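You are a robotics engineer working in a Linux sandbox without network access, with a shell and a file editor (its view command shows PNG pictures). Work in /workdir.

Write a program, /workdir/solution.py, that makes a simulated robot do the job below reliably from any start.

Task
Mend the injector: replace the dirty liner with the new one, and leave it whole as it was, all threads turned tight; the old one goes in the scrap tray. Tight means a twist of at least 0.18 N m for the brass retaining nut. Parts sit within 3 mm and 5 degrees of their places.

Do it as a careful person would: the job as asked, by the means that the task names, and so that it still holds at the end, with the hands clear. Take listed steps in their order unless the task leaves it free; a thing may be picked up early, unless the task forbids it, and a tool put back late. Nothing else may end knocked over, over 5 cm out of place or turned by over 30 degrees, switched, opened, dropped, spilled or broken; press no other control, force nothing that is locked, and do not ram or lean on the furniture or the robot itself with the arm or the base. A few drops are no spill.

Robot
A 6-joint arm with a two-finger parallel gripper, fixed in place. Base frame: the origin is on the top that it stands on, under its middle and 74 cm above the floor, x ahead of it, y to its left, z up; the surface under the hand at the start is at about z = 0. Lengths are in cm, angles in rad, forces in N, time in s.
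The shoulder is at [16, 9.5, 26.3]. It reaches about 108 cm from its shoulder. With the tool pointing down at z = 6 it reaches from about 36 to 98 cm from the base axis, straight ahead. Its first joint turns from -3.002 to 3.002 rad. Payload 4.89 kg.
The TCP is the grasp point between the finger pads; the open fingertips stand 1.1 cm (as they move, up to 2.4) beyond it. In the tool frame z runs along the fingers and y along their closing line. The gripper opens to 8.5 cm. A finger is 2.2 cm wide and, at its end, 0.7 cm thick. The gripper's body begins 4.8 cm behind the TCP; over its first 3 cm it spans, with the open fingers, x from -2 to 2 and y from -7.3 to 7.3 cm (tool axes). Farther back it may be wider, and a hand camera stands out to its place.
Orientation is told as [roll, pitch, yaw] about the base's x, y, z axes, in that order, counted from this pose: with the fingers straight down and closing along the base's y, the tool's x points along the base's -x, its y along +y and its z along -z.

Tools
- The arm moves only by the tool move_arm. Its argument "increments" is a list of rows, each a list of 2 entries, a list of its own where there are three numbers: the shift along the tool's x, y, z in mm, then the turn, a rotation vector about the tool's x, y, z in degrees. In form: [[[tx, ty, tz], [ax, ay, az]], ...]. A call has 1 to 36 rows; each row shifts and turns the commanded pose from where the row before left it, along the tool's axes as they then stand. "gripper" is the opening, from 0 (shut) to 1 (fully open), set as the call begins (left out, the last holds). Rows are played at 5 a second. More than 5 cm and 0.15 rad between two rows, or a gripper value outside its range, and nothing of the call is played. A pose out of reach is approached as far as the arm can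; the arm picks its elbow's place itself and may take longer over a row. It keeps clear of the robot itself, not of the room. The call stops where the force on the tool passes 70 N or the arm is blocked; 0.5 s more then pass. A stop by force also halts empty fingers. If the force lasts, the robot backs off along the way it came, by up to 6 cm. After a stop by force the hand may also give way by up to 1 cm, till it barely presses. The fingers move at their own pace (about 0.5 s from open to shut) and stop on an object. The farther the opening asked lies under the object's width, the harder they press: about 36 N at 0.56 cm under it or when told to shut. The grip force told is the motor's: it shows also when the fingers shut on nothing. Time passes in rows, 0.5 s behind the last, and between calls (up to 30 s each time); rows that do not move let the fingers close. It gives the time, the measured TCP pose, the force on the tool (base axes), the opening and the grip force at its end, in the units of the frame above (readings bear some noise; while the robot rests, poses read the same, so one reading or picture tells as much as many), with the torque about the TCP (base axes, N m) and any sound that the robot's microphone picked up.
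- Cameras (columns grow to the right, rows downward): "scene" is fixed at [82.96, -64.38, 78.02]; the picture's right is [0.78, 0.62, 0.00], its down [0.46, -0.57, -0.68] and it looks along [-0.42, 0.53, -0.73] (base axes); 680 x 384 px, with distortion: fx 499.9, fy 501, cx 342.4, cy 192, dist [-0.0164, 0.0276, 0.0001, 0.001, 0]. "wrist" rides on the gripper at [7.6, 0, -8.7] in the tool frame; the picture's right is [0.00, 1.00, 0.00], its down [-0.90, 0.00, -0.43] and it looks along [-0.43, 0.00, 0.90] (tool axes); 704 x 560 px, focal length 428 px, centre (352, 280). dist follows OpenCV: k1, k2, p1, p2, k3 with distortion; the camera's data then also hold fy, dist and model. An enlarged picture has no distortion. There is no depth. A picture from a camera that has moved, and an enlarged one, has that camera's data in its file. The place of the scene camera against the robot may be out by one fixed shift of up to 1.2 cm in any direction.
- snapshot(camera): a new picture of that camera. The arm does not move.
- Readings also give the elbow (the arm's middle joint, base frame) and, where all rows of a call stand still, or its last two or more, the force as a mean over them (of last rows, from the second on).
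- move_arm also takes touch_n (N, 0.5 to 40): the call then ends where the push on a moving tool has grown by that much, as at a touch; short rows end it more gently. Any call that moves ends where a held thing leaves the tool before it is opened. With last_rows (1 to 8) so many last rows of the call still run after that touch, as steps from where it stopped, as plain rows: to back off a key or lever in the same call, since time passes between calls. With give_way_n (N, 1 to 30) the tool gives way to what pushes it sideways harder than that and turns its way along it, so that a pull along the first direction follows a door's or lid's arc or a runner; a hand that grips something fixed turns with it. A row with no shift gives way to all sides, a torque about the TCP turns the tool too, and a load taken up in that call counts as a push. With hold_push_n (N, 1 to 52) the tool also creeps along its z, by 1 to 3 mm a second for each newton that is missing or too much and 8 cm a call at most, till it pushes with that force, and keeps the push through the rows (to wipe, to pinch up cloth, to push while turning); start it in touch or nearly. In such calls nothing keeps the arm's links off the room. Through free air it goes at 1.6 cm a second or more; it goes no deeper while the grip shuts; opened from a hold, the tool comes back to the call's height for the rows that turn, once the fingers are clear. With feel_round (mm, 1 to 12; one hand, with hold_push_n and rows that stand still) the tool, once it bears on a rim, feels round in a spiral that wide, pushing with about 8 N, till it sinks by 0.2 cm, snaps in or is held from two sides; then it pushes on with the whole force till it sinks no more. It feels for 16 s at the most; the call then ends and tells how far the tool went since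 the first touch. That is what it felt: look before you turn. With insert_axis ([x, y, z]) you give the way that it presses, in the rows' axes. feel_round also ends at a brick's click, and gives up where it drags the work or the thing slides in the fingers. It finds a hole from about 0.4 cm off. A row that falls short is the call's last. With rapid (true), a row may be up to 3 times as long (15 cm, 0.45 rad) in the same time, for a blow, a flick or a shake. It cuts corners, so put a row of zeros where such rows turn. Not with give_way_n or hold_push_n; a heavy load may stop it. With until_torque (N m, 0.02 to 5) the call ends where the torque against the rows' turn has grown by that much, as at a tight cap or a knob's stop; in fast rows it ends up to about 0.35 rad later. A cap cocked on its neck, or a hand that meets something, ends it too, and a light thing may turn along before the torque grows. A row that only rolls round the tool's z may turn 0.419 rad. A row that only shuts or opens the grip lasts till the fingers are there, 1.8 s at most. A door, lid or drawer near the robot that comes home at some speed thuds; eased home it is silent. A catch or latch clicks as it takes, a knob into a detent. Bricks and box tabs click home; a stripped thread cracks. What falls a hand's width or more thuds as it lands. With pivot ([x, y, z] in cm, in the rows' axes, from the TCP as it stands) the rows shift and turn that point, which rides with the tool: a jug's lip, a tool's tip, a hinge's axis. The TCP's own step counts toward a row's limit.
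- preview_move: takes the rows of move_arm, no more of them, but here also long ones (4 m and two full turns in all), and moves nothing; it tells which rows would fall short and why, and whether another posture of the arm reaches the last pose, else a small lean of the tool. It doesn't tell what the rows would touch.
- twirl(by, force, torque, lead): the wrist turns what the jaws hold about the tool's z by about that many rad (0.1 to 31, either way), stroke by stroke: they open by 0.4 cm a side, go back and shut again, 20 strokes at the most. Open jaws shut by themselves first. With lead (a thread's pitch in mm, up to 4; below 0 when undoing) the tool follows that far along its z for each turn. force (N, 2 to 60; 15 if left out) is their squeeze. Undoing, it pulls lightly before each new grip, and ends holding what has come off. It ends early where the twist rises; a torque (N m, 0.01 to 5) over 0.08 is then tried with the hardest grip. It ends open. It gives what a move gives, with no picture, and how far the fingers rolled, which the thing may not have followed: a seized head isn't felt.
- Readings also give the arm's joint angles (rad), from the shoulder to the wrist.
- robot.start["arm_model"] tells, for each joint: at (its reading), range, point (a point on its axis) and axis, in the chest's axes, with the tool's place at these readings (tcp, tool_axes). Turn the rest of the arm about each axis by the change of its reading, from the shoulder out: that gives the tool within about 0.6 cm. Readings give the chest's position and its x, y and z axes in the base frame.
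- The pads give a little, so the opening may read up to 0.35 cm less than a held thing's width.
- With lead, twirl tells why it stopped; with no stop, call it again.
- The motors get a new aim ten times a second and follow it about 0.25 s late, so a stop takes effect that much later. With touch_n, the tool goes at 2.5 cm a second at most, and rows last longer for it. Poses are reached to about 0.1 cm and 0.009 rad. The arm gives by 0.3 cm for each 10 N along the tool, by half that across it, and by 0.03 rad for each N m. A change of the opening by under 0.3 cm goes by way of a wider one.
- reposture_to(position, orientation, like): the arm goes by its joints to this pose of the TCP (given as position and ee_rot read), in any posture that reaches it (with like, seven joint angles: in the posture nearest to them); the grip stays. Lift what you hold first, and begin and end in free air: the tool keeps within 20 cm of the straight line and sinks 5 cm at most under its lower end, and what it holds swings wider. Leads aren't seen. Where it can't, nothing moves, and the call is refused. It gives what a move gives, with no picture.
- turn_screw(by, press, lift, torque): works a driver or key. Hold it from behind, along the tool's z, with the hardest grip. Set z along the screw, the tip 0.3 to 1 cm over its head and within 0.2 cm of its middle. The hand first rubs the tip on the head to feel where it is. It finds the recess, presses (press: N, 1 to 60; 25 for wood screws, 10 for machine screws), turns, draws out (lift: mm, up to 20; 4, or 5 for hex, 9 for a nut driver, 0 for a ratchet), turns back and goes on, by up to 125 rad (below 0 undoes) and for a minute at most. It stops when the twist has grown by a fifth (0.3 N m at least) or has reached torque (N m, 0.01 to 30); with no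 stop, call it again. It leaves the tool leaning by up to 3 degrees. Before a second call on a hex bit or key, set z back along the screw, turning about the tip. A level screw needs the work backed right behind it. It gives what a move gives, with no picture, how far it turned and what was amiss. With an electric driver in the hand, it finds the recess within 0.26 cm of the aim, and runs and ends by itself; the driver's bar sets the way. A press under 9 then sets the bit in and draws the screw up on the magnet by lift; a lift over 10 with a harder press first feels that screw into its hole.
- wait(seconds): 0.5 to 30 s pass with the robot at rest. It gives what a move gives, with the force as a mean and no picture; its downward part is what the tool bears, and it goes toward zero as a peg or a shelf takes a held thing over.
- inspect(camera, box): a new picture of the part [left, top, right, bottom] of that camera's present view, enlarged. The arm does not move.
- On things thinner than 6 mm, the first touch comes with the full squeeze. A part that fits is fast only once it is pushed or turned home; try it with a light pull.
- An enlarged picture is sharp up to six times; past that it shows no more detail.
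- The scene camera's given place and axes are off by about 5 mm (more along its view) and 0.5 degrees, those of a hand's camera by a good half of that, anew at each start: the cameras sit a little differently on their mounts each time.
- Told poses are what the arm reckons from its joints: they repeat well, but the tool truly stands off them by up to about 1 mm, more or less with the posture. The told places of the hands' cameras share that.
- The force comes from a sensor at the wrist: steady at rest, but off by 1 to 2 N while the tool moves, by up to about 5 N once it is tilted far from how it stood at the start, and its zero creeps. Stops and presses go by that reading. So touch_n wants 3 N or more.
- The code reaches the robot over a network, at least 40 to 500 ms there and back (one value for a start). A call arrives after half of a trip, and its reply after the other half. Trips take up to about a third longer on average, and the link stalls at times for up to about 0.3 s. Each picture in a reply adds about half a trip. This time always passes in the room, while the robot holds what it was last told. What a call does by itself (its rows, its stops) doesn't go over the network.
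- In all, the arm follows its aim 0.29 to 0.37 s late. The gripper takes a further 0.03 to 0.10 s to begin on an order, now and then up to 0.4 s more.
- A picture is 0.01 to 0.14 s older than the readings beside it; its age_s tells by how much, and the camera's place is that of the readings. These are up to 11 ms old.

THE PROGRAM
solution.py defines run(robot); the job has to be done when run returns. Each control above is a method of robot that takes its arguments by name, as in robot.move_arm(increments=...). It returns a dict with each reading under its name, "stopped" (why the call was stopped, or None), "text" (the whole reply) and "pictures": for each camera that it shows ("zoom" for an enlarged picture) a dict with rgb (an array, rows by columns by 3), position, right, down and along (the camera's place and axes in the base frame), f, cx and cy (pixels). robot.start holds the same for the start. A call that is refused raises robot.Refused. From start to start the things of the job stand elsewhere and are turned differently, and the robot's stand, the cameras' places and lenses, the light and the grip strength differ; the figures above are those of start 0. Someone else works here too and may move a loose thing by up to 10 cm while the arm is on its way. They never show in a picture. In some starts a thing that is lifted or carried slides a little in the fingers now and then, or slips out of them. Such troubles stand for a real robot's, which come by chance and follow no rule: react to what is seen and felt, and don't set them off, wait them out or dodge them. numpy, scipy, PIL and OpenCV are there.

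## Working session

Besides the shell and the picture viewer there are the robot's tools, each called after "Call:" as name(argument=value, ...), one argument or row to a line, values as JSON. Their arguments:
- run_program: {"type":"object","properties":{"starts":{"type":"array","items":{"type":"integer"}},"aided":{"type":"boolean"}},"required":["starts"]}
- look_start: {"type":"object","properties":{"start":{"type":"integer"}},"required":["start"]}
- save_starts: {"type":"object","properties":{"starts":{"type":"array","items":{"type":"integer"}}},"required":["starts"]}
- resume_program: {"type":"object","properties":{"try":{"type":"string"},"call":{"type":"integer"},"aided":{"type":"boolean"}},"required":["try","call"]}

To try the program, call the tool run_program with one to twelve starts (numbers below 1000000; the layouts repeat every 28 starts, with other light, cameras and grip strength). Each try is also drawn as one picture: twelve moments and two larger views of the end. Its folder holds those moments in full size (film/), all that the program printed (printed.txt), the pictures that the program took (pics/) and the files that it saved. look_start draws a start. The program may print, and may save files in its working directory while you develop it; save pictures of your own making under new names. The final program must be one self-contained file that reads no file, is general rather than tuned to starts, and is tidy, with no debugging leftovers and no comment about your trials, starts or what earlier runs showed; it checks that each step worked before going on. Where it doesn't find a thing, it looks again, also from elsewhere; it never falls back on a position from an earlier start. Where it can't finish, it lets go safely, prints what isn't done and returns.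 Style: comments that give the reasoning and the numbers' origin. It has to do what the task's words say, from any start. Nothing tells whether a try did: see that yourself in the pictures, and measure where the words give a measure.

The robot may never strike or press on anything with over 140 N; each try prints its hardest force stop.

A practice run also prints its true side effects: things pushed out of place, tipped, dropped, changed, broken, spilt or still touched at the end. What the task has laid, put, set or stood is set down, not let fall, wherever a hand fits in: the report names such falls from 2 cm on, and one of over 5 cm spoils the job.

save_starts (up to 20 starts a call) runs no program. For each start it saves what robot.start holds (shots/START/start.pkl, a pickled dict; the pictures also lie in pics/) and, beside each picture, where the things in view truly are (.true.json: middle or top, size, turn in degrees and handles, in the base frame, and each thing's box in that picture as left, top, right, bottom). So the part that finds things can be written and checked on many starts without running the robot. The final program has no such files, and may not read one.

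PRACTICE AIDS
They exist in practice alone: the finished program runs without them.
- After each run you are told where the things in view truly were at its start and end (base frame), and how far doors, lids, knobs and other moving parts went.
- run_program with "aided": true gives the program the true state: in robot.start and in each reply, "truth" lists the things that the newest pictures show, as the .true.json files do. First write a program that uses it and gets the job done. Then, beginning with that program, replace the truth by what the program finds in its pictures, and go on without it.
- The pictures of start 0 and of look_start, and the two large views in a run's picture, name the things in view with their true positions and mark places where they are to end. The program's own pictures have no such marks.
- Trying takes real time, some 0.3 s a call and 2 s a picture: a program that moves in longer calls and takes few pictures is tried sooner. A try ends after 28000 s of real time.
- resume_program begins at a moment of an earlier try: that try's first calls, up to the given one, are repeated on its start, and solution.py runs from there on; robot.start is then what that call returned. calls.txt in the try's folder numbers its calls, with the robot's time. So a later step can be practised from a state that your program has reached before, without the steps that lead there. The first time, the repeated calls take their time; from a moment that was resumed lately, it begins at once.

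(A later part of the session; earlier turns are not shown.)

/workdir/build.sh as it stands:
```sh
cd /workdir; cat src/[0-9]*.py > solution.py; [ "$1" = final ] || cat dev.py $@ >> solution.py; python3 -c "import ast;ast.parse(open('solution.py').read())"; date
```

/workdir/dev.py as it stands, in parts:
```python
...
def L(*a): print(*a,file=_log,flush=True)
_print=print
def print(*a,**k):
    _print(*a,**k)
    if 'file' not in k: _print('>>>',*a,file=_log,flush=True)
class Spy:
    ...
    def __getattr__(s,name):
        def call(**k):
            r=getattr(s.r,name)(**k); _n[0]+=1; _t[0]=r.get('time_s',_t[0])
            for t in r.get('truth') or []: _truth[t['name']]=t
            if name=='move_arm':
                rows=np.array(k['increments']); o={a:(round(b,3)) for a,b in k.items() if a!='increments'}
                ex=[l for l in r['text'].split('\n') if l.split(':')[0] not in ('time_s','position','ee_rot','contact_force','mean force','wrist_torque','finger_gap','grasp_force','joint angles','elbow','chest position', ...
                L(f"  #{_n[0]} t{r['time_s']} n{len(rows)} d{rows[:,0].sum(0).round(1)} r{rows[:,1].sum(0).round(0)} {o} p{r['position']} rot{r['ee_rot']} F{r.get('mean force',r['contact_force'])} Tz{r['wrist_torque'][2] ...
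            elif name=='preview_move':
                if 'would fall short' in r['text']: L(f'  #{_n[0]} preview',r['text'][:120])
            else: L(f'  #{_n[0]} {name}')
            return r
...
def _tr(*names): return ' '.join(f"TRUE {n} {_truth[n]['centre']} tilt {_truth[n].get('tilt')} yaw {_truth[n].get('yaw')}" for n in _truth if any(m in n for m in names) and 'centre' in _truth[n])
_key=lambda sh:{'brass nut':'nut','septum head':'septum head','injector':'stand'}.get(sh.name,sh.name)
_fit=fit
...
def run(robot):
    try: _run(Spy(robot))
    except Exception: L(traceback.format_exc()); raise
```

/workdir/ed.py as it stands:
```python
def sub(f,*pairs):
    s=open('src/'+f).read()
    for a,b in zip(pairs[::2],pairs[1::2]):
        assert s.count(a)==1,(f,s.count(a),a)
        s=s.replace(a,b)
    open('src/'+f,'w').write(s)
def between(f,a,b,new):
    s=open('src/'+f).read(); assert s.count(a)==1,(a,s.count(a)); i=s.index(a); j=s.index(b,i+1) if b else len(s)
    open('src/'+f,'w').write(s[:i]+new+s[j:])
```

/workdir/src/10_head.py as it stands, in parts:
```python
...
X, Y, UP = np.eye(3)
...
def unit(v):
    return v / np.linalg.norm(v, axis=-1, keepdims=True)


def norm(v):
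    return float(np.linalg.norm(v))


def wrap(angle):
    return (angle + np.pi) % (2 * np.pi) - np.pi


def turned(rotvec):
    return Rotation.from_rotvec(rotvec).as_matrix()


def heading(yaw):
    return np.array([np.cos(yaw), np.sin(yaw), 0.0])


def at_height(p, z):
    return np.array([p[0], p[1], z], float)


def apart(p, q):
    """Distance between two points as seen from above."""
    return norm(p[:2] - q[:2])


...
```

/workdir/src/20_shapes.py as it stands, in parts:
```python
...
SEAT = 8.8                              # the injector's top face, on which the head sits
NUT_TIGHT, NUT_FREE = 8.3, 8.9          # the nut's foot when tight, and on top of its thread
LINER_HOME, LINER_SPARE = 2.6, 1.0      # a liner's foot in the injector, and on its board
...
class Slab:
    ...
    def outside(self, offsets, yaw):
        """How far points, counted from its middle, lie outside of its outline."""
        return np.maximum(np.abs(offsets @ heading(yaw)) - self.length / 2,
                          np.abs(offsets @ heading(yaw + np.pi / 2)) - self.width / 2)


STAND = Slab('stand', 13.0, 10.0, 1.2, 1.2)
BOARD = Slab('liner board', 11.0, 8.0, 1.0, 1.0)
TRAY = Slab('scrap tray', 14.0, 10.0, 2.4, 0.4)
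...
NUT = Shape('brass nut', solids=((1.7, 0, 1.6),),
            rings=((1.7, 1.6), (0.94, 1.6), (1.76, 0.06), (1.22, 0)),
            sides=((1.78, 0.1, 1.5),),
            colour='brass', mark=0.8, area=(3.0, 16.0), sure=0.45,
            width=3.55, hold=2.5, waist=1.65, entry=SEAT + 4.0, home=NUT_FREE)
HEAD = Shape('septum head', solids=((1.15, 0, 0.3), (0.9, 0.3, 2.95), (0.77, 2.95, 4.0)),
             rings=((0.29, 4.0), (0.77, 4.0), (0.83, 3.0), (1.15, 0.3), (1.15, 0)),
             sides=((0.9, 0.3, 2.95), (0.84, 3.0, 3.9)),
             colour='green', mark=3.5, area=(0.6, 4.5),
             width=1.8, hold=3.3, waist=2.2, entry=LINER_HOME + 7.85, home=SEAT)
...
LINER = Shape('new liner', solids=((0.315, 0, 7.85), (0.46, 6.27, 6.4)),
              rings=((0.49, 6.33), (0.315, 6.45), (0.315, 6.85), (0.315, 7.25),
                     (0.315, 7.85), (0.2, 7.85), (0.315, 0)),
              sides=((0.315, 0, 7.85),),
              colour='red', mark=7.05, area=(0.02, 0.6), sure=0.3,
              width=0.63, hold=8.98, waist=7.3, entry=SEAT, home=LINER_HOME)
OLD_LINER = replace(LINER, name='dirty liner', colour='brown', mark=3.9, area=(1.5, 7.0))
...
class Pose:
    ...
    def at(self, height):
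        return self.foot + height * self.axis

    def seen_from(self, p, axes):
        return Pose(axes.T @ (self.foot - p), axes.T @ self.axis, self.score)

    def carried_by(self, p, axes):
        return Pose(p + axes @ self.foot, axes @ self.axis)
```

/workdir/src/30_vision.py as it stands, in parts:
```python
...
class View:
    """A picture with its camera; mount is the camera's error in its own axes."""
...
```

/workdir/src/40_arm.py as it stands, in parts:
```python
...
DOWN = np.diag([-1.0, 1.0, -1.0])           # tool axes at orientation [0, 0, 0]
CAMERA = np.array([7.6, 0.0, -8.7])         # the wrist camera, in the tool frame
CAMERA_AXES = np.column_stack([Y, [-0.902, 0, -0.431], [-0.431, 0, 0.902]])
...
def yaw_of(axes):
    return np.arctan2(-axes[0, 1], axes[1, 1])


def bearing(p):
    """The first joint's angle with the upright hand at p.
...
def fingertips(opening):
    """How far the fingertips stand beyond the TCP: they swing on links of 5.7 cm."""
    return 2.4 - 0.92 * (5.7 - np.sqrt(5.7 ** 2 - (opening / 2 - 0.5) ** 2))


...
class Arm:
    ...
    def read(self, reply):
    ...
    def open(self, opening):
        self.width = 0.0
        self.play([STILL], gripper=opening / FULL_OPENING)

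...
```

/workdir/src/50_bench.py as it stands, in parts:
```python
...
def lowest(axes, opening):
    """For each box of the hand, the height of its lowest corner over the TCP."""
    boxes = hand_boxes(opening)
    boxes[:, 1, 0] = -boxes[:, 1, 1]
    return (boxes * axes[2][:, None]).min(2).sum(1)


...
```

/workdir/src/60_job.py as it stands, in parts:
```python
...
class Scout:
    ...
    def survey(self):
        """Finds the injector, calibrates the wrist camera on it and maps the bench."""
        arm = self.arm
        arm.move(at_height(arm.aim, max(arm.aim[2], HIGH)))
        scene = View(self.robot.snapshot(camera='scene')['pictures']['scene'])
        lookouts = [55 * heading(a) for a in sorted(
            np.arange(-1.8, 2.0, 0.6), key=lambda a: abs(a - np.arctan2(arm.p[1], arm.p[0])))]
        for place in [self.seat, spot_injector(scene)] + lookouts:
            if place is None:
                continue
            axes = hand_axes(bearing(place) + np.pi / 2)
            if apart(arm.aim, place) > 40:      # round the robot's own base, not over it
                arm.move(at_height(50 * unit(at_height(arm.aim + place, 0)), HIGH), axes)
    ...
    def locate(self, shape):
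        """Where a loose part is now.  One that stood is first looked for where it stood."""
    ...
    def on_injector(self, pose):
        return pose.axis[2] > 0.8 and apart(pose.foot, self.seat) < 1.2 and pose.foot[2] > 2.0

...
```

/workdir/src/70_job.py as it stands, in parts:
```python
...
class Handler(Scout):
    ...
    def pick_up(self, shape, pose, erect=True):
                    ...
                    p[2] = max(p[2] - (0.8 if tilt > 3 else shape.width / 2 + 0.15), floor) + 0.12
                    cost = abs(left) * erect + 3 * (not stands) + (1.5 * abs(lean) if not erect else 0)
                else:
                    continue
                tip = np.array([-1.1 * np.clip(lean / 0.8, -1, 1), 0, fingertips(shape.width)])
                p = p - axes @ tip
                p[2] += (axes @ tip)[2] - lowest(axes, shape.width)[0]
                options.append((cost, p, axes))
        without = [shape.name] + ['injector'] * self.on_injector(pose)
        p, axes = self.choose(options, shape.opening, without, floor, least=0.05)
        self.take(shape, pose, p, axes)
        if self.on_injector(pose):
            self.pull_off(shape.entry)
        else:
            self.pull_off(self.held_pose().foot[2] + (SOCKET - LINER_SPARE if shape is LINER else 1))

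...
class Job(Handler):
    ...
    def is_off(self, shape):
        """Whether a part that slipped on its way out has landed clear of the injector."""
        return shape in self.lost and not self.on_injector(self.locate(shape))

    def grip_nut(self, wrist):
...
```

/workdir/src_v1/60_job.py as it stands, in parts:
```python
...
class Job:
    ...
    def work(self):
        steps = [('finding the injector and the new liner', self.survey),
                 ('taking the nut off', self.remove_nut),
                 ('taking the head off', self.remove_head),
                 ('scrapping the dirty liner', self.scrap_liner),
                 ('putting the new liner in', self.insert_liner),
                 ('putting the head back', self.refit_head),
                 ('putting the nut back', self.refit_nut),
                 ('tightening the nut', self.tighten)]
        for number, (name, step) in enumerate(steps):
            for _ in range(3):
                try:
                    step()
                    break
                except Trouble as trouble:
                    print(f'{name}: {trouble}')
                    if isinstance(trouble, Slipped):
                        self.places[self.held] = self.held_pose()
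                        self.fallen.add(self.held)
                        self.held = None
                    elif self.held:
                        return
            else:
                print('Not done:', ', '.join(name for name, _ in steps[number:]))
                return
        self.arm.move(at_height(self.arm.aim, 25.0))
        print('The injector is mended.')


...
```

Call:
run_program(
  starts=[3,13,1,2,5,6,7,8],
  aided=true,
)

```text
start 3: the program crashed; ended at 21 s after 17 calls; force stops 0; side effects: none; picture: runs/013_start3/film.png
truly, at the start (base frame, cm): new liner middle [24.4, 62.0, 4.9], turned 90.0 degrees; septum head middle [24.0, 44.0, 10.6], turned 90.0 degrees; green septum cap middle [24.0, 44.0, 12.3], turned 90.0 degrees; brass retaining nut middle [24.0, 44.0, 9.1], turned 90.0 degrees; inj scrap top [20.4, 23.8, 0.4], turned 116.0 degrees; teal t-shirt middle [-5.8, 25.9, 5.4], its own corners (two of the hem, then the upper outer ends) [[-8.8, 17.7, 0.6], [-7.0, 21.1, 0.5], [-1.0, 18.2, 3.0], [-1.1, 18.5, 0.5]], the middle of its top edge [-6.2, 28.4, 9.6], 11% lying open; injector leaflet middle [1.5, 65.7, 13.3], turned 90.0 degrees; white laundry tub middle [-6.0, 27.0, 3.8], turned 90.0 degrees
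truly, at the end (base frame, cm): new liner middle [24.4, 62.0, 4.9], turned 90.0 degrees; septum head middle [24.0, 44.0, 10.6], turned 90.0 degrees; green septum cap middle [24.0, 44.0, 12.3], turned 90.0 degrees; brass retaining nut middle [24.0, 44.0, 9.1], turned 90.0 degrees; inj scrap top [20.4, 23.8, 0.4], turned 116.0 degrees; injector stand middle [24.0, 44.0, 4.4], turned 90.0 degrees; liner board middle [25.0, 62.0, 2.2], turned 90.0 degrees; scrap tray middle [20.4, 23.8, 1.2], turned 116.0 degrees; injector leaflet middle [1.5, 65.7, 13.3], turned 90.0 degrees; teal t-shirt middle [-5.8, 25.9, 5.4], its own corners (two of the hem, then the upper outer ends) [[-8.8, 17.7, 0.6], [-7.0, 21.1, 0.5], [-1.0, 18.2, 3.0], [-1.1, 18.5, 0.5]], the middle of its top edge [-6.2, 28.4, 9.6], 11% lying open
Traceback (most recent call last):
  File "solution.py", line 1493, in run
    try: _run(Spy(robot))
         ~~~~^^^^^^^^^^^^
  File "solution.py", line 1431, in run
    Job(robot).work()
    ~~~~~~~~~~~~~~~^^
  File "solution.py", line 1418, in work
    step()
    ~~~~^^
  File "solution.py", line 1467, in g
    r=f(*a,**k)
  File "solution.py", line 1262, in remove_nut
    self.grip_nut(WRIST_TURN - 0.1)
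    ~~~~~~~~~~~~~^^^^^^^^^^^^^^^^^^
  File "solution.py", line 1246, in grip_nut
    self.locate_stand(axes, NUT.opening)
    ~~~~~~~~~~~~~~~~~^^^^^^^^^^^^^^^^^^^
  File "solution.py", line 936, in locate_stand
    pose = self.look_closely(self.top, self.seat, axes, opening)
  File "solution.py", line 930, in look_closely
    self.travel(p, axes, opening)
    ~~~~~~~~~~~^^^^^^^^^^^^^^^^^^
  File "solution.py", line 796, in travel
    arm, poses = self.arm, self.route(p, axes)
                           ~~~~~~~~~~^^^^^^^^^
  File "solution.py", line 788, in route
    poses = [(at_height(q, level), a) for q, a in stops[arm.aim[2] > level - 0.2:-1]]
                                                  ~~~~~^^^^^^^^^^^^^^^^^^^^^^^^^^^^^
TypeError: slice indices must be integers or None or have an __index__ method

start 13: the program crashed; ended at 21 s after 17 calls; force stops 0; side effects: none; picture: runs/013_start13/film.png
truly, at the start (base frame, cm): new liner middle [35.2, -20.9, 4.9], turned 177.0 degrees; septum head middle [51.0, -21.0, 10.6], turned -180.0 degrees; green septum cap middle [51.0, -21.0, 12.3], turned -180.0 degrees; brass retaining nut middle [51.0, -21.0, 9.1], turned -180.0 degrees; inj scrap top [69.9, -24.1, 0.4], turned -168.0 degrees; injector stand middle [51.0, -21.0, 4.4], turned 180.0 degrees
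truly, at the end (base frame, cm): new liner middle [35.2, -20.9, 4.9], turned 177.0 degrees; septum head middle [51.0, -21.0, 10.6], turned -180.0 degrees; green septum cap middle [51.0, -21.0, 12.3], turned -180.0 degrees; brass retaining nut middle [51.0, -21.0, 9.1], turned -180.0 degrees; inj scrap top [69.9, -24.1, 0.4], turned -168.0 degrees; injector stand middle [51.0, -21.0, 4.4], turned 180.0 degrees; liner board middle [35.3, -20.3, 2.2], turned 177.0 degrees; scrap tray middle [69.9, -24.1, 1.2], turned -168.0 degrees; injector leaflet middle [28.1, -47.1, 13.3], turned -172.0 degrees; teal t-shirt middle [69.1, -50.8, 5.4], its own corners (two of the hem, then the upper outer ends) [[77.3, -53.8, 0.6], [73.9, -52.0, 0.5], [76.8, -46.1, 3.0], [76.5, -46.1, 0.5]], the middle of its top edge [66.6, -51.2, 9.6], 11% lying open
Traceback (most recent call last):
  File "solution.py", line 1493, in run
    try: _run(Spy(robot))
         ~~~~^^^^^^^^^^^^
  File "solution.py", line 1431, in run
    Job(robot).work()
    ~~~~~~~~~~~~~~~^^
  File "solution.py", line 1418, in work
    step()
    ~~~~^^
  File "solution.py", line 1467, in g
    r=f(*a,**k)
  File "solution.py", line 1262, in remove_nut
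    self.grip_nut(WRIST_TURN - 0.1)
    ~~~~~~~~~~~~~^^^^^^^^^^^^^^^^^^
  File "solution.py", line 1246, in grip_nut
    self.locate_stand(axes, NUT.opening)
    ~~~~~~~~~~~~~~~~~^^^^^^^^^^^^^^^^^^^
  File "solution.py", line 936, in locate_stand
    pose = self.look_closely(self.top, self.seat, axes, opening)
  File "solution.py", line 930, in look_closely
    self.travel(p, axes, opening)
    ~~~~~~~~~~~^^^^^^^^^^^^^^^^^^
  File "solution.py", line 796, in travel
    arm, poses = self.arm, self.route(p, axes)
                           ~~~~~~~~~~^^^^^^^^^
  File "solution.py", line 788, in route
    poses = [(at_height(q, level), a) for q, a in stops[arm.aim[2] > level - 0.2:-1]]
                                                  ~~~~~^^^^^^^^^^^^^^^^^^^^^^^^^^^^^
TypeError: slice indices must be integers or None or have an __index__ method

start 1: the program crashed; ended at 18 s after 17 calls; force stops 0; side effects: none; picture: runs/013_start1/film.png
truly, at the start (base frame, cm): new liner middle [68.6, -30.2, 4.9], turned -26.0 degrees; septum head middle [49.0, -29.0, 10.6], turned 0.0 degrees; green septum cap middle [49.0, -29.0, 12.3], turned 0.0 degrees; brass retaining nut middle [49.0, -29.0, 9.1], turned 0.0 degrees; inj scrap top [25.7, -25.7, 0.4], turned 21.0 degrees; scrap tray middle [25.7, -25.7, 1.2], turned 21.0 degrees; injector stand middle [49.0, -29.0, 4.4], turned 0.0 degrees
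truly, at the end (base frame, cm): new liner middle [68.6, -30.2, 4.9], turned -26.0 degrees; septum head middle [49.0, -29.0, 10.6], turned 0.0 degrees; green septum cap middle [49.0, -29.0, 12.3], turned 0.0 degrees; brass retaining nut middle [49.0, -29.0, 9.1], turned 0.0 degrees; inj scrap top [25.7, -25.7, 0.4], turned 21.0 degrees; injector stand middle [49.0, -29.0, 4.4], turned 0.0 degrees; liner board middle [68.4, -30.8, 2.2], turned -26.0 degrees; injector leaflet middle [72.5, -7.8, 13.3], turned -13.0 degrees; scrap tray middle [25.7, -25.7, 1.2], turned 21.0 degrees; teal t-shirt middle [30.9, 0.8, 5.4], its own corners (two of the hem, then the upper outer ends) [[22.7, 3.8, 0.6], [26.1, 2.0, 0.5], [23.2, -3.9, 3.0], [23.5, -3.9, 0.5]], the middle of its top edge [33.4, 1.2, 9.6], 11% lying open
Traceback (most recent call last):
  File "solution.py", line 1493, in run
    try: _run(Spy(robot))
         ~~~~^^^^^^^^^^^^
  File "solution.py", line 1431, in run
    Job(robot).work()
    ~~~~~~~~~~~~~~~^^
  File "solution.py", line 1418, in work
    step()
    ~~~~^^
  File "solution.py", line 1467, in g
    r=f(*a,**k)
  File "solution.py", line 1262, in remove_nut
    self.grip_nut(WRIST_TURN - 0.1)
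    ~~~~~~~~~~~~~^^^^^^^^^^^^^^^^^^
  File "solution.py", line 1246, in grip_nut
    self.locate_stand(axes, NUT.opening)
    ~~~~~~~~~~~~~~~~~^^^^^^^^^^^^^^^^^^^
  File "solution.py", line 936, in locate_stand
    pose = self.look_closely(self.top, self.seat, axes, opening)
  File "solution.py", line 930, in look_closely
    self.travel(p, axes, opening)
    ~~~~~~~~~~~^^^^^^^^^^^^^^^^^^
  File "solution.py", line 796, in travel
    arm, poses = self.arm, self.route(p, axes)
                           ~~~~~~~~~~^^^^^^^^^
  File "solution.py", line 788, in route
    poses = [(at_height(q, level), a) for q, a in stops[arm.aim[2] > level - 0.2:-1]]
                                                  ~~~~~^^^^^^^^^^^^^^^^^^^^^^^^^^^^^
TypeError: slice indices must be integers or None or have an __index__ method

start 2: the program crashed; ended at 23 s after 17 calls; force stops 0; side effects: none; picture: runs/013_start2/film.png
truly, at the start (base frame, cm): new liner middle [66.3, -29.1, 4.9], turned -2.0 degrees; septum head middle [49.0, -29.0, 10.6], turned 0.0 degrees; green septum cap middle [49.0, -29.0, 12.3], turned 0.0 degrees; brass retaining nut middle [49.0, -29.0, 9.1], turned 0.0 degrees; inj scrap top [29.3, -30.2, 0.4], turned 24.0 degrees; scrap tray middle [29.3, -30.2, 1.2], turned 24.0 degrees
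truly, at the end (base frame, cm): new liner middle [66.3, -29.1, 4.9], turned -2.0 degrees; septum head middle [49.0, -29.0, 10.6], turned 0.0 degrees; green septum cap middle [49.0, -29.0, 12.3], turned 0.0 degrees; brass retaining nut middle [49.0, -29.0, 9.1], turned 0.0 degrees; inj scrap top [29.3, -30.2, 0.4], turned 24.0 degrees; injector stand middle [49.0, -29.0, 4.4], turned 0.0 degrees; liner board middle [66.3, -29.7, 2.2], turned -2.0 degrees; scrap tray middle [29.3, -30.2, 1.2], turned 24.0 degrees; injector leaflet middle [69.8, 0.4, 13.3], turned -4.0 degrees; teal t-shirt middle [30.9, 0.8, 5.4], its own corners (two of the hem, then the upper outer ends) [[22.7, 3.8, 0.6], [26.1, 2.0, 0.5], [23.2, -3.9, 3.0], [23.5, -3.9, 0.5]], the middle of its top edge [33.4, 1.2, 9.6], 11% lying open
Traceback (most recent call last):
  File "solution.py", line 1493, in run
    try: _run(Spy(robot))
         ~~~~^^^^^^^^^^^^
  File "solution.py", line 1431, in run
    Job(robot).work()
    ~~~~~~~~~~~~~~~^^
  File "solution.py", line 1418, in work
    step()
    ~~~~^^
  File "solution.py", line 1467, in g
    r=f(*a,**k)
  File "solution.py", line 1262, in remove_nut
    self.grip_nut(WRIST_TURN - 0.1)
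    ~~~~~~~~~~~~~^^^^^^^^^^^^^^^^^^
  File "solution.py", line 1246, in grip_nut
    self.locate_stand(axes, NUT.opening)
    ~~~~~~~~~~~~~~~~~^^^^^^^^^^^^^^^^^^^
  File "solution.py", line 936, in locate_stand
    pose = self.look_closely(self.top, self.seat, axes, opening)
  File "solution.py", line 930, in look_closely
    self.travel(p, axes, opening)
    ~~~~~~~~~~~^^^^^^^^^^^^^^^^^^
  File "solution.py", line 796, in travel
    arm, poses = self.arm, self.route(p, axes)
                           ~~~~~~~~~~^^^^^^^^^
  File "solution.py", line 788, in route
    poses = [(at_height(q, level), a) for q, a in stops[arm.aim[2] > level - 0.2:-1]]
                                                  ~~~~~^^^^^^^^^^^^^^^^^^^^^^^^^^^^^
TypeError: slice indices must be integers or None or have an __index__ method

start 5: the program crashed; ended at 26 s after 17 calls; force stops 0; side effects: none; picture: runs/013_start5/film.png
truly, at the start (base frame, cm): new liner middle [65.8, -29.1, 4.9], turned 5.0 degrees; septum head middle [49.0, -29.0, 10.6], turned 0.0 degrees; green septum cap middle [49.0, -29.0, 12.3], turned 0.0 degrees; brass retaining nut middle [49.0, -29.0, 9.1], turned 0.0 degrees; inj scrap top [30.5, -28.3, 0.4], turned 16.0 degrees; injector stand middle [49.0, -29.0, 4.4], turned 0.0 degrees; liner board middle [65.8, -29.7, 2.2], turned 5.0 degrees; injector leaflet middle [71.7, -7.1, 13.3], turned -16.0 degrees; scrap tray middle [30.5, -28.3, 1.2], turned 16.0 degrees
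truly, at the end (base frame, cm): new liner middle [65.8, -29.1, 4.9], turned 5.0 degrees; septum head middle [49.0, -29.0, 10.6], turned 0.0 degrees; green septum cap middle [49.0, -29.0, 12.3], turned 0.0 degrees; brass retaining nut middle [49.0, -29.0, 9.1], turned 0.0 degrees; inj scrap top [30.5, -28.3, 0.4], turned 16.0 degrees; injector stand middle [49.0, -29.0, 4.4], turned 0.0 degrees; liner board middle [65.8, -29.7, 2.2], turned 5.0 degrees; scrap tray middle [30.5, -28.3, 1.2], turned 16.0 degrees; injector leaflet middle [71.7, -7.1, 13.3], turned -16.0 degrees; teal t-shirt middle [30.9, 0.8, 5.4], its own corners (two of the hem, then the upper outer ends) [[22.7, 3.8, 0.6], [26.1, 2.0, 0.5], [23.2, -4.0, 3.0], [23.5, -3.9, 0.5]], the middle of its top edge [33.4, 1.2, 9.6], 11% lying open
Traceback (most recent call last):
  File "solution.py", line 1493, in run
    try: _run(Spy(robot))
         ~~~~^^^^^^^^^^^^
  File "solution.py", line 1431, in run
    Job(robot).work()
    ~~~~~~~~~~~~~~~^^
  File "solution.py", line 1418, in work
    step()
    ~~~~^^
  File "solution.py", line 1467, in g
    r=f(*a,**k)
  File "solution.py", line 1262, in remove_nut
    self.grip_nut(WRIST_TURN - 0.1)
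    ~~~~~~~~~~~~~^^^^^^^^^^^^^^^^^^
  File "solution.py", line 1246, in grip_nut
    self.locate_stand(axes, NUT.opening)
    ~~~~~~~~~~~~~~~~~^^^^^^^^^^^^^^^^^^^
  File "solution.py", line 936, in locate_stand
    pose = self.look_closely(self.top, self.seat, axes, opening)
  File "solution.py", line 930, in look_closely
    self.travel(p, axes, opening)
    ~~~~~~~~~~~^^^^^^^^^^^^^^^^^^
  File "solution.py", line 796, in travel
    arm, poses = self.arm, self.route(p, axes)
                           ~~~~~~~~~~^^^^^^^^^
  File "solution.py", line 788, in route
    poses = [(at_height(q, level), a) for q, a in stops[arm.aim[2] > level - 0.2:-1]]
                                                  ~~~~~^^^^^^^^^^^^^^^^^^^^^^^^^^^^^
TypeError: slice indices must be integers or None or have an __index__ method

start 6: the program crashed; ended at 24 s after 17 calls; force stops 0; side effects: none; picture: runs/013_start6/film.png
truly, at the start (base frame, cm): new liner middle [65.0, -34.4, 4.9], turned -12.0 degrees; septum head middle [49.0, -34.0, 10.6], turned 0.0 degrees; green septum cap middle [49.0, -34.0, 12.3], turned 0.0 degrees; brass retaining nut middle [49.0, -34.0, 9.1], turned 0.0 degrees; inj scrap top [24.9, -31.3, 0.4], turned 0.0 degrees; injector stand middle [49.0, -34.0, 4.4], turned 0.0 degrees; scrap tray middle [24.9, -31.3, 1.2], turned 0.0 degrees; liner board middle [64.9, -35.0, 2.2], turned -12.0 degrees
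truly, at the end (base frame, cm): new liner middle [65.0, -34.4, 4.9], turned -12.0 degrees; septum head middle [49.0, -34.0, 10.6], turned 0.0 degrees; green septum cap middle [49.0, -34.0, 12.3], turned 0.0 degrees; brass retaining nut middle [49.0, -34.0, 9.1], turned 0.0 degrees; inj scrap top [24.9, -31.3, 0.4], turned 0.0 degrees; injector stand middle [49.0, -34.0, 4.4], turned 0.0 degrees; liner board middle [64.9, -35.0, 2.2], turned -12.0 degrees; scrap tray middle [24.9, -31.3, 1.2], turned 0.0 degrees; injector leaflet middle [71.5, -4.2, 13.3], turned -2.0 degrees; teal t-shirt middle [30.9, -4.2, 5.4], its own corners (two of the hem, then the upper outer ends) [[22.7, -1.2, 0.6], [26.1, -3.0, 0.5], [23.2, -8.9, 3.0], [23.5, -8.9, 0.5]], the middle of its top edge [33.4, -3.8, 9.6], 11% lying open
Traceback (most recent call last):
  File "solution.py", line 1493, in run
    try: _run(Spy(robot))
         ~~~~^^^^^^^^^^^^
  File "solution.py", line 1431, in run
    Job(robot).work()
    ~~~~~~~~~~~~~~~^^
  File "solution.py", line 1418, in work
    step()
    ~~~~^^
  File "solution.py", line 1467, in g
    r=f(*a,**k)
  File "solution.py", line 1262, in remove_nut
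    self.grip_nut(WRIST_TURN - 0.1)
    ~~~~~~~~~~~~~^^^^^^^^^^^^^^^^^^
  File "solution.py", line 1246, in grip_nut
    self.locate_stand(axes, NUT.opening)
    ~~~~~~~~~~~~~~~~~^^^^^^^^^^^^^^^^^^^
  File "solution.py", line 936, in locate_stand
    pose = self.look_closely(self.top, self.seat, axes, opening)
  File "solution.py", line 930, in look_closely
    self.travel(p, axes, opening)
    ~~~~~~~~~~~^^^^^^^^^^^^^^^^^^
  File "solution.py", line 796, in travel
    arm, poses = self.arm, self.route(p, axes)
                           ~~~~~~~~~~^^^^^^^^^
  File "solution.py", line 788, in route
    poses = [(at_height(q, level), a) for q, a in stops[arm.aim[2] > level - 0.2:-1]]
                                                  ~~~~~^^^^^^^^^^^^^^^^^^^^^^^^^^^^^
TypeError: slice indices must be integers or None or have an __index__ method

start 7: the program crashed; ended at 27 s after 17 calls; force stops 0; side effects: none; picture: runs/013_start7/film.png
truly, at the start (base frame, cm): new liner middle [68.4, -29.3, 4.9], turned -6.0 degrees; septum head middle [49.0, -29.0, 10.6], turned 0.0 degrees; green septum cap middle [49.0, -29.0, 12.3], turned 0.0 degrees; brass retaining nut middle [49.0, -29.0, 9.1], turned 0.0 degrees; inj scrap top [30.1, -24.1, 0.4], turned -19.0 degrees; scrap tray middle [30.1, -24.1, 1.2], turned -19.0 degrees; injector stand middle [49.0, -29.0, 4.4], turned 0.0 degrees
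truly, at the end (base frame, cm): new liner middle [68.4, -29.3, 4.9], turned -6.0 degrees; septum head middle [49.0, -29.0, 10.6], turned 0.0 degrees; green septum cap middle [49.0, -29.0, 12.3], turned 0.0 degrees; brass retaining nut middle [49.0, -29.0, 9.1], turned 0.0 degrees; inj scrap top [30.1, -24.1, 0.4], turned -19.0 degrees; injector stand middle [49.0, -29.0, 4.4], turned 0.0 degrees; liner board middle [68.4, -29.9, 2.2], turned -6.0 degrees; scrap tray middle [30.1, -24.1, 1.2], turned -19.0 degrees; injector leaflet middle [70.9, -1.4, 13.3], turned -11.0 degrees; teal t-shirt middle [30.9, 0.8, 5.4], its own corners (two of the hem, then the upper outer ends) [[22.7, 3.8, 0.6], [26.1, 2.0, 0.5], [23.2, -3.9, 3.0], [23.5, -3.9, 0.5]], the middle of its top edge [33.4, 1.2, 9.6], 11% lying open
Traceback (most recent call last):
  File "solution.py", line 1493, in run
    try: _run(Spy(robot))
         ~~~~^^^^^^^^^^^^
  File "solution.py", line 1431, in run
    Job(robot).work()
    ~~~~~~~~~~~~~~~^^
  File "solution.py", line 1418, in work
    step()
    ~~~~^^
  File "solution.py", line 1467, in g
    r=f(*a,**k)
  File "solution.py", line 1262, in remove_nut
    self.grip_nut(WRIST_TURN - 0.1)
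    ~~~~~~~~~~~~~^^^^^^^^^^^^^^^^^^
  File "solution.py", line 1246, in grip_nut
    self.locate_stand(axes, NUT.opening)
    ~~~~~~~~~~~~~~~~~^^^^^^^^^^^^^^^^^^^
  File "solution.py", line 936, in locate_stand
    pose = self.look_closely(self.top, self.seat, axes, opening)
  File "solution.py", line 930, in look_closely
    self.travel(p, axes, opening)
    ~~~~~~~~~~~^^^^^^^^^^^^^^^^^^
  File "solution.py", line 796, in travel
    arm, poses = self.arm, self.route(p, axes)
                           ~~~~~~~~~~^^^^^^^^^
  File "solution.py", line 788, in route
    poses = [(at_height(q, level), a) for q, a in stops[arm.aim[2] > level - 0.2:-1]]
                                                  ~~~~~^^^^^^^^^^^^^^^^^^^^^^^^^^^^^
TypeError: slice indices must be integers or None or have an __index__ method

start 8: the program crashed; ended at 19 s after 17 calls; force stops 0; side effects: none; picture: runs/013_start8/film.png
truly, at the start (base frame, cm): new liner middle [63.9, -29.1, 4.9], turned -7.0 degrees; septum head middle [49.0, -29.0, 10.6], turned 0.0 degrees; green septum cap middle [49.0, -29.0, 12.3], turned 0.0 degrees; brass retaining nut middle [49.0, -29.0, 9.1], turned 0.0 degrees; inj scrap top [31.9, -25.5, 0.4], turned 14.0 degrees; scrap tray middle [31.9, -25.5, 1.2], turned 14.0 degrees
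truly, at the end (base frame, cm): new liner middle [63.9, -29.1, 4.9], turned -7.0 degrees; septum head middle [49.0, -29.0, 10.6], turned 0.0 degrees; green septum cap middle [49.0, -29.0, 12.3], turned 0.0 degrees; brass retaining nut middle [49.0, -29.0, 9.1], turned 0.0 degrees; inj scrap top [31.9, -25.5, 0.4], turned 14.0 degrees; injector stand middle [49.0, -29.0, 4.4], turned 0.0 degrees; liner board middle [63.9, -29.6, 2.2], turned -7.0 degrees; scrap tray middle [31.9, -25.5, 1.2], turned 14.0 degrees; injector leaflet middle [72.5, -4.0, 13.3], turned 5.0 degrees; teal t-shirt middle [30.9, 0.8, 5.4], its own corners (two of the hem, then the upper outer ends) [[22.7, 3.8, 0.6], [26.1, 2.0, 0.5], [23.2, -3.9, 3.0], [23.5, -3.9, 0.5]], the middle of its top edge [33.4, 1.2, 9.6], 11% lying open
Traceback (most recent call last):
  File "solution.py", line 1493, in run
    try: _run(Spy(robot))
         ~~~~^^^^^^^^^^^^
  File "solution.py", line 1431, in run
    Job(robot).work()
    ~~~~~~~~~~~~~~~^^
  File "solution.py", line 1418, in work
    step()
    ~~~~^^
  File "solution.py", line 1467, in g
    r=f(*a,**k)
  File "solution.py", line 1262, in remove_nut
    self.grip_nut(WRIST_TURN - 0.1)
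    ~~~~~~~~~~~~~^^^^^^^^^^^^^^^^^^
  File "solution.py", line 1246, in grip_nut
    self.locate_stand(axes, NUT.opening)
    ~~~~~~~~~~~~~~~~~^^^^^^^^^^^^^^^^^^^
  File "solution.py", line 936, in locate_stand
    pose = self.look_closely(self.top, self.seat, axes, opening)
  File "solution.py", line 930, in look_closely
    self.travel(p, axes, opening)
    ~~~~~~~~~~~^^^^^^^^^^^^^^^^^^
  File "solution.py", line 796, in travel
    arm, poses = self.arm, self.route(p, axes)
                           ~~~~~~~~~~^^^^^^^^^
  File "solution.py", line 788, in route
    poses = [(at_height(q, level), a) for q, a in stops[arm.aim[2] > level - 0.2:-1]]
                                                  ~~~~~^^^^^^^^^^^^^^^^^^^^^^^^^^^^^
TypeError: slice indices must be integers or None or have an __index__ method
```

```bash
cd /workdir && python3 - <<'E'
from ed import *
sub('60_job.py','''            poses = [(at_height(q, level), a) for q, a in stops[arm.aim[2] > level - 0.2:-1]]
            poses += [(at_height(p, level), axes)] * (level > p[2] + 0.2) + [(p, axes)]
''','''            first = 0 if arm.aim[2] < level - 0.2 else 1
            last = None if p[2] < level - 0.2 else -1
            poses = [(at_height(q, level), a) for q, a in stops[first:last]] + [(p, axes)]
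''')
s=open('dev.py').read()
s=s.replace("except Exception: L(traceback.format_exc()); raise","except Exception: L(traceback.format_exc()); _print('CRASH',traceback.format_exc()[-200:])")
open('dev.py','w').write(s)
E
cat > mock.py <<'E'
# offline logic test: kinematic mock, vision replaced by truth
import sys,glob
exec(''.join(open(f).read() for f in sorted(glob.glob('src/[0-9]*.py'))))
np.set_printoptions(precision=2,suppress=True)
class Ref(Exception): pass
class W:
    Refused=Ref
    def __init__(s,seed,slip):
        s.rng=np.random.default_rng(seed); s.slip=slip
        s.p=np.array([43.,-20,29]); s.R=DOWN.copy(); s.gap=8.5; s.j6=bearing(s.p); s.seat=np.array([49.,-25,SEAT]); s.t=0
        s.slabs={STAND:(at_height(s.seat,0),0.),BOARD:(np.array([67.,-26,0]),.1),TRAY:(np.array([30.,-25,0]),.2)}
        s.parts={NUT:Pose(at_height(s.seat,NUT_TIGHT),UP),HEAD:Pose(s.seat,UP),OLD_LINER:Pose(at_height(s.seat,LINER_HOME),UP),LINER:Pose(np.array([67,-25.4,1.]),UP)}
        s.held=None; s.turn=0; s.tz=0; s.start=s.reply(); s.start['pictures']={'wrist':s.pic()}; s.calls=0; s.slips=0
    def pic(s):
        A=s.R@CAMERA_AXES
        return dict(rgb=np.full((56,70,3),(90,120,160),np.uint8),f=10,cx=35,cy=28,position=s.p+s.R@CAMERA,right=A[:,0],down=A[:,1],along=A[:,2])
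    def reply(s,stopped=None):
        return {'position':s.p.copy(),'ee_rot':Rotation.from_matrix(s.R@DOWN).as_euler('xyz'),'contact_force':[0,0,0],'wrist_torque':[0,0,s.tz],'finger_gap':s.gap,'joint angles':[s.j6],'stopped':stopped,'text':''}
    def snapshot(s,camera): return {'pictures':{camera:s.pic()}}
    def inspect(s,camera,box): return {'pictures':{'zoom':s.pic()}}
    def preview_move(s,increments):
        assert len(increments)<=36; return {'text':''}
    def floor(s,p): return max([k.floor for k,(m,y) in s.slabs.items() if k.outside(p-m,y)<0],default=0)
    def low(s,sh,po):
        r=(sh.width/2)*norm(po.axis[:2]); return min(po.foot[2],po.at(sh.length)[2])-r
    def drop(s,rand):
        sh=s.held; po=s.parts[sh]; s.held=None; s.tz=0
        if apart(po.foot,s.seat)<.5 and po.axis[2]>.95 and po.foot[2]<sh.entry+.2:
            s.parts[sh]=Pose(at_height(s.seat,sh.home if sh is not NUT else min(po.foot[2],NUT_FREE)),UP); return
        c=po.at(sh.length/2); ax=po.axis
        if rand:
            while True:
                c=po.at(sh.length/2)+s.rng.normal(size=3)*4
                if apart(c,s.seat)>(6 if sh.width<1 else 4.5): break
            ax=heading(s.rng.uniform(0,7))
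            if sh is NUT: ax=[UP,-UP,ax][s.rng.integers(3)]
            if sh is HEAD: ax=[UP,ax,ax][s.rng.integers(3)]
        else:
            fall=s.low(sh,po)-s.floor(c)
            if fall>.3: print('   FALL',sh.name,fall)
        if abs(ax[2])>.95: ax=np.sign(ax[2])*UP; z=sh.length/2
        else: ax=unit(at_height(ax,0)); z=sh.width/2+.1*(sh is not NUT)
        s.parts[sh]=Pose(at_height(c,s.floor(c)+z)-ax*sh.length/2,ax)
        if rand: print('   slip',sh.name,s.parts[sh].foot,ax)
    def move_arm(s,increments,gripper=None,touch_n=None,until_torque=None):
        s.calls+=1; assert 1<=len(increments)<=36
        if gripper is not None:
            assert 0<=gripper<=1; g=gripper*8.5
            if s.held and g>s.held.width: s.drop(False)
            if not s.held:
                before,s.gap=s.gap,g
                for sh,po in sorted(s.parts.items(),key=lambda kv:-kv[0].width):
                    q=po.seen_from(s.p,s.R); tip=fingertips(sh.width)
                    cov=[z for z in np.arange(0,sh.length,.05) if abs(q.at(z)[0])<1.1 and tip-3.8<q.at(z)[2]<tip and abs(q.at(z)[1])<.8]
                    if cov and g<sh.width<before:
                        s.held=sh; s.gap=sh.width; s.q=q
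                        if sh.width<1 and min(cov)<6.55 and max(cov)>6.1: print('   ORING',min(cov),max(cov))
                        if len(cov)<12 or (sh is HEAD and min(cov)<.4): print('   POOR GRIP',sh.name,min(cov),max(cov))
                        break
        for d,r in increments:
            d=np.array(d)/10; r=np.radians(r)
            assert norm(d)<=5 and norm(r)<=(.419 if norm(r[:2])<1e-6 else .15),(d,r)
            n=int(norm(d)/.05)+1 if touch_n else 1; dw=s.R@d/n; s.t+=max(.2,norm(d)/2.5 if touch_n else 0)
            for _ in range(n):
                p0,R0=s.p,s.R; s.p=s.p+dw; s.R=s.R@turned(r/n)
                dj=wrap(bearing(s.p)-yaw_of(s.R)-s.j6); s.j6+=dj; assert abs(s.j6)<3.05,s.j6
                tip=s.p[2]+lowest(s.R,s.gap).min()
                hit=tip<s.floor(s.p+s.R[:,2]*2)-.02
                if hit and not touch_n: print('   HAND HITS',tip)
                if s.held:
                    sh=s.held; po=s.q.carried_by(s.p,s.R); on=apart(po.foot,s.seat)<.3 and po.axis[2]>.95 and po.foot[2]<sh.entry
                    if on and sh is NUT and po.foot[2]<NUT_FREE+.15:
                        if norm(r)>.01:
                            s.turn=min(s.turn-dj,19.5); s.tz=max(-s.turn*1.7,0) if dj>0 else 0
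                            if until_torque and s.tz>until_torque: return s.reply('torque')
                        if s.turn<19.4 and dw[2]>0 and touch_n: hit=True
                        if dw[2]<0 and touch_n and po.foot[2]<NUT_FREE: hit=True
                    elif on: hit|=po.foot[2]<sh.home and dw[2]<0
                    elif s.low(sh,po)<s.floor(po.foot)-.02 and dw[2]<0: hit=True
                    if not(hit and touch_n): s.parts[sh]=po
                    if not on and s.low(sh,po)>3 and s.rng.random()<s.slip/n and s.slips<3:
                        s.slips+=1; s.drop(True); s.gap=max(sh.width-.7,0); return s.reply('left')
                if hit and touch_n: s.p,s.R=p0,R0; return s.reply('touch')
        s.t+=.7; return s.reply()
base={'brass nut':NUT,'septum head':HEAD,'new liner':LINER,'dirty liner':OLD_LINER}
def standing(shape,view,foot):
    po=w.parts[base[shape.name]] if shape.name in base else Pose(w.seat,UP)
    return Pose(po.foot.copy(),UP,.6) if po.axis[2]>.99 and norm(po.foot-foot)<2.5 else None
def fit(shape,views,guess,freedom,pivot=None,seeds=4): 
    po=w.parts[base[shape.name]] if shape.name in base else guess; return Pose(po.foot.copy(),po.axis.copy(),.6)
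def any_pose(shape,views,*a): return fit(shape,views,None,None)
def candidates(shape,a,b): return [w.parts[shape].at(shape.mark)]
def spot_injector(view): return w.seat.copy()
def spot_slab(view,slab,near,least): return w.slabs[slab]
View.bare=lambda s:np.ones(s.rgb.shape[:2],np.float32)
if __name__=='__main__':
  for seed in range(int(sys.argv[1]),int(sys.argv[2])):
    w=W(seed,float(sys.argv[3])); print('--',seed); run(w)
    ok=[apart(w.parts[k].foot,w.seat)<.3 for k in (LINER,HEAD,NUT)]+[TRAY.outside(w.parts[OLD_LINER].at(3.9)-w.slabs[TRAY][0],w.slabs[TRAY][1])<0]
    print('  ',all(ok),w.calls,round(w.t))
E
time python3 mock.py 0 1 0 2>&1 | tail; python3 mock.py 1 9 0.01 2>&1 | grep -v -E 'tight at|mended' | tail -n 70
```

```text
-- 0
The nut is tight at 0.36 N m.
The injector is mended.
   True 128 234
-- 1
   True 128 234
-- 2
   slip dirty liner [ 28.15 -25.02   0.82] [0.95 0.31 0.  ]
While scrapping the dirty liner: the part slipped from the fingers.
Traceback (most recent call last):
  File "/workdir/mock.py", line 98, in <module>
    w=W(seed,float(sys.argv[3])); print('--',seed); run(w)
                                                    ~~~^^^
  File "<string>", line 1432, in run
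  File "<string>", line 1419, in work
  File "<string>", line 1319, in scrap_liner
  File "<string>", line 1140, in pick_up
TypeError: can't multiply sequence by non-int of type 'numpy.bool'
real	0m1.129s
user	0m1.198s
sys	0m0.058s
```

```bash
cd /workdir && python3 - <<'E'
from ed import *
sub('70_job.py',"without = [shape.name] + ['injector'] * self.on_injector(pose)","without = [shape.name, 'injector'] if self.on_injector(pose) else [shape.name]")
E
python3 mock.py 1 14 0.015 2>&1 | grep -v -E 'tight at|mended|slipped from' | tail -n 70 | cut -c1-150
```

```text
-- 1
   True 128 234
-- 2
   slip dirty liner [ 28.15 -25.02   0.82] [0.95 0.31 0.  ]
   slip septum head [ 53.02 -27.08   1.2 ] [0. 0. 1.]
   True 155 274
-- 3
   slip brass nut [ 55.29 -20.43   2.8 ] [-0. -0. -1.]
   slip dirty liner [ 46.96 -17.72   1.61] [-0.7  -0.71  0.  ]
While scrapping the dirty liner: there is no clear way for the hand.
While scrapping the dirty liner: the fingers shut to 0.0 cm, not on the dirty liner.
While scrapping the dirty liner: the fingers shut to 0.0 cm, not on the dirty liner.
Not done: scrapping the dirty liner, putting the new liner in, putting the head back, putting the nut back, tightening the nut
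   False 86 137
-- 4
   True 128 234
-- 5
   slip brass nut [ 49.2  -18.57   0.  ] [0. 0. 1.]
   slip septum head [ 50.03 -29.93   2.2 ] [0.96 0.27 0.  ]
   slip dirty liner [ 27.83 -24.16   0.82] [0.98 0.18 0.  ]
   True 185 342
-- 6
   slip dirty liner [ 28.38 -29.89   0.42] [-0.86 -0.5   0.  ]
While scrapping the dirty liner: there is no clear way for the hand.
While scrapping the dirty liner: the fingers shut to 0.0 cm, not on the dirty liner.
While scrapping the dirty liner: the fingers shut to 0.0 cm, not on the dirty liner.
Not done: scrapping the dirty liner, putting the new liner in, putting the head back, putting the nut back, tightening the nut
   False 84 150
-- 7
   slip brass nut [ 45.46 -20.1    2.8 ] [-0. -0. -1.]
   slip brass nut [ 41.26 -12.55   0.  ] [0. 0. 1.]
   True 165 304
-- 8
   slip septum head [ 60.08 -44.71   1.  ] [0.05 1.   0.  ]
   slip septum head [ 49.98 -38.44   1.  ] [1.   0.07 0.  ]
   True 172 312
-- 9
   True 128 234
-- 10
   slip dirty liner [ 30.34 -25.98   0.82] [0.59 0.81 0.  ]
   slip septum head [ 57.32 -23.79   1.  ] [-0.76 -0.65  0.  ]
While putting the head back: there is no clear way for the hand.
While putting the head back: there is no clear way for the hand.
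While putting the head back: there is no clear way for the hand.
Not done: putting the head back, putting the nut back, tightening the nut
   False 125 229
-- 11
   slip dirty liner [ 32.65 -17.03   0.82] [-0.27 -0.96  0.  ]
While scrapping the dirty liner: there is no clear way for the hand.
While scrapping the dirty liner: the fingers shut to 0.0 cm, not on the dirty liner.
While scrapping the dirty liner: the fingers shut to 0.0 cm, not on the dirty liner.
Not done: scrapping the dirty liner, putting the new liner in, putting the head back, putting the nut back, tightening the nut
   False 84 149
-- 12
   slip dirty liner [ 38.78 -27.96   1.61] [1.   0.08 0.  ]
   True 138 249
-- 13
   slip brass nut [54.94 -8.99  0.  ] [0. 0. 1.]
   True 138 249
```

```bash
cd /workdir && python3 - <<'E'
from ed import *
sub('70_job.py','''        return shape in self.lost and not self.on_injector(self.locate(shape))
''','''        if shape in self.lost:
            self.locate(shape)
        return shape in self.places and not self.on_injector(self.places[shape])
''')
E
sh build.sh; python3 mock.py 1 2 0 | tail -1
```

```text
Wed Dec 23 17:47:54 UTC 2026
   True 128 234
```

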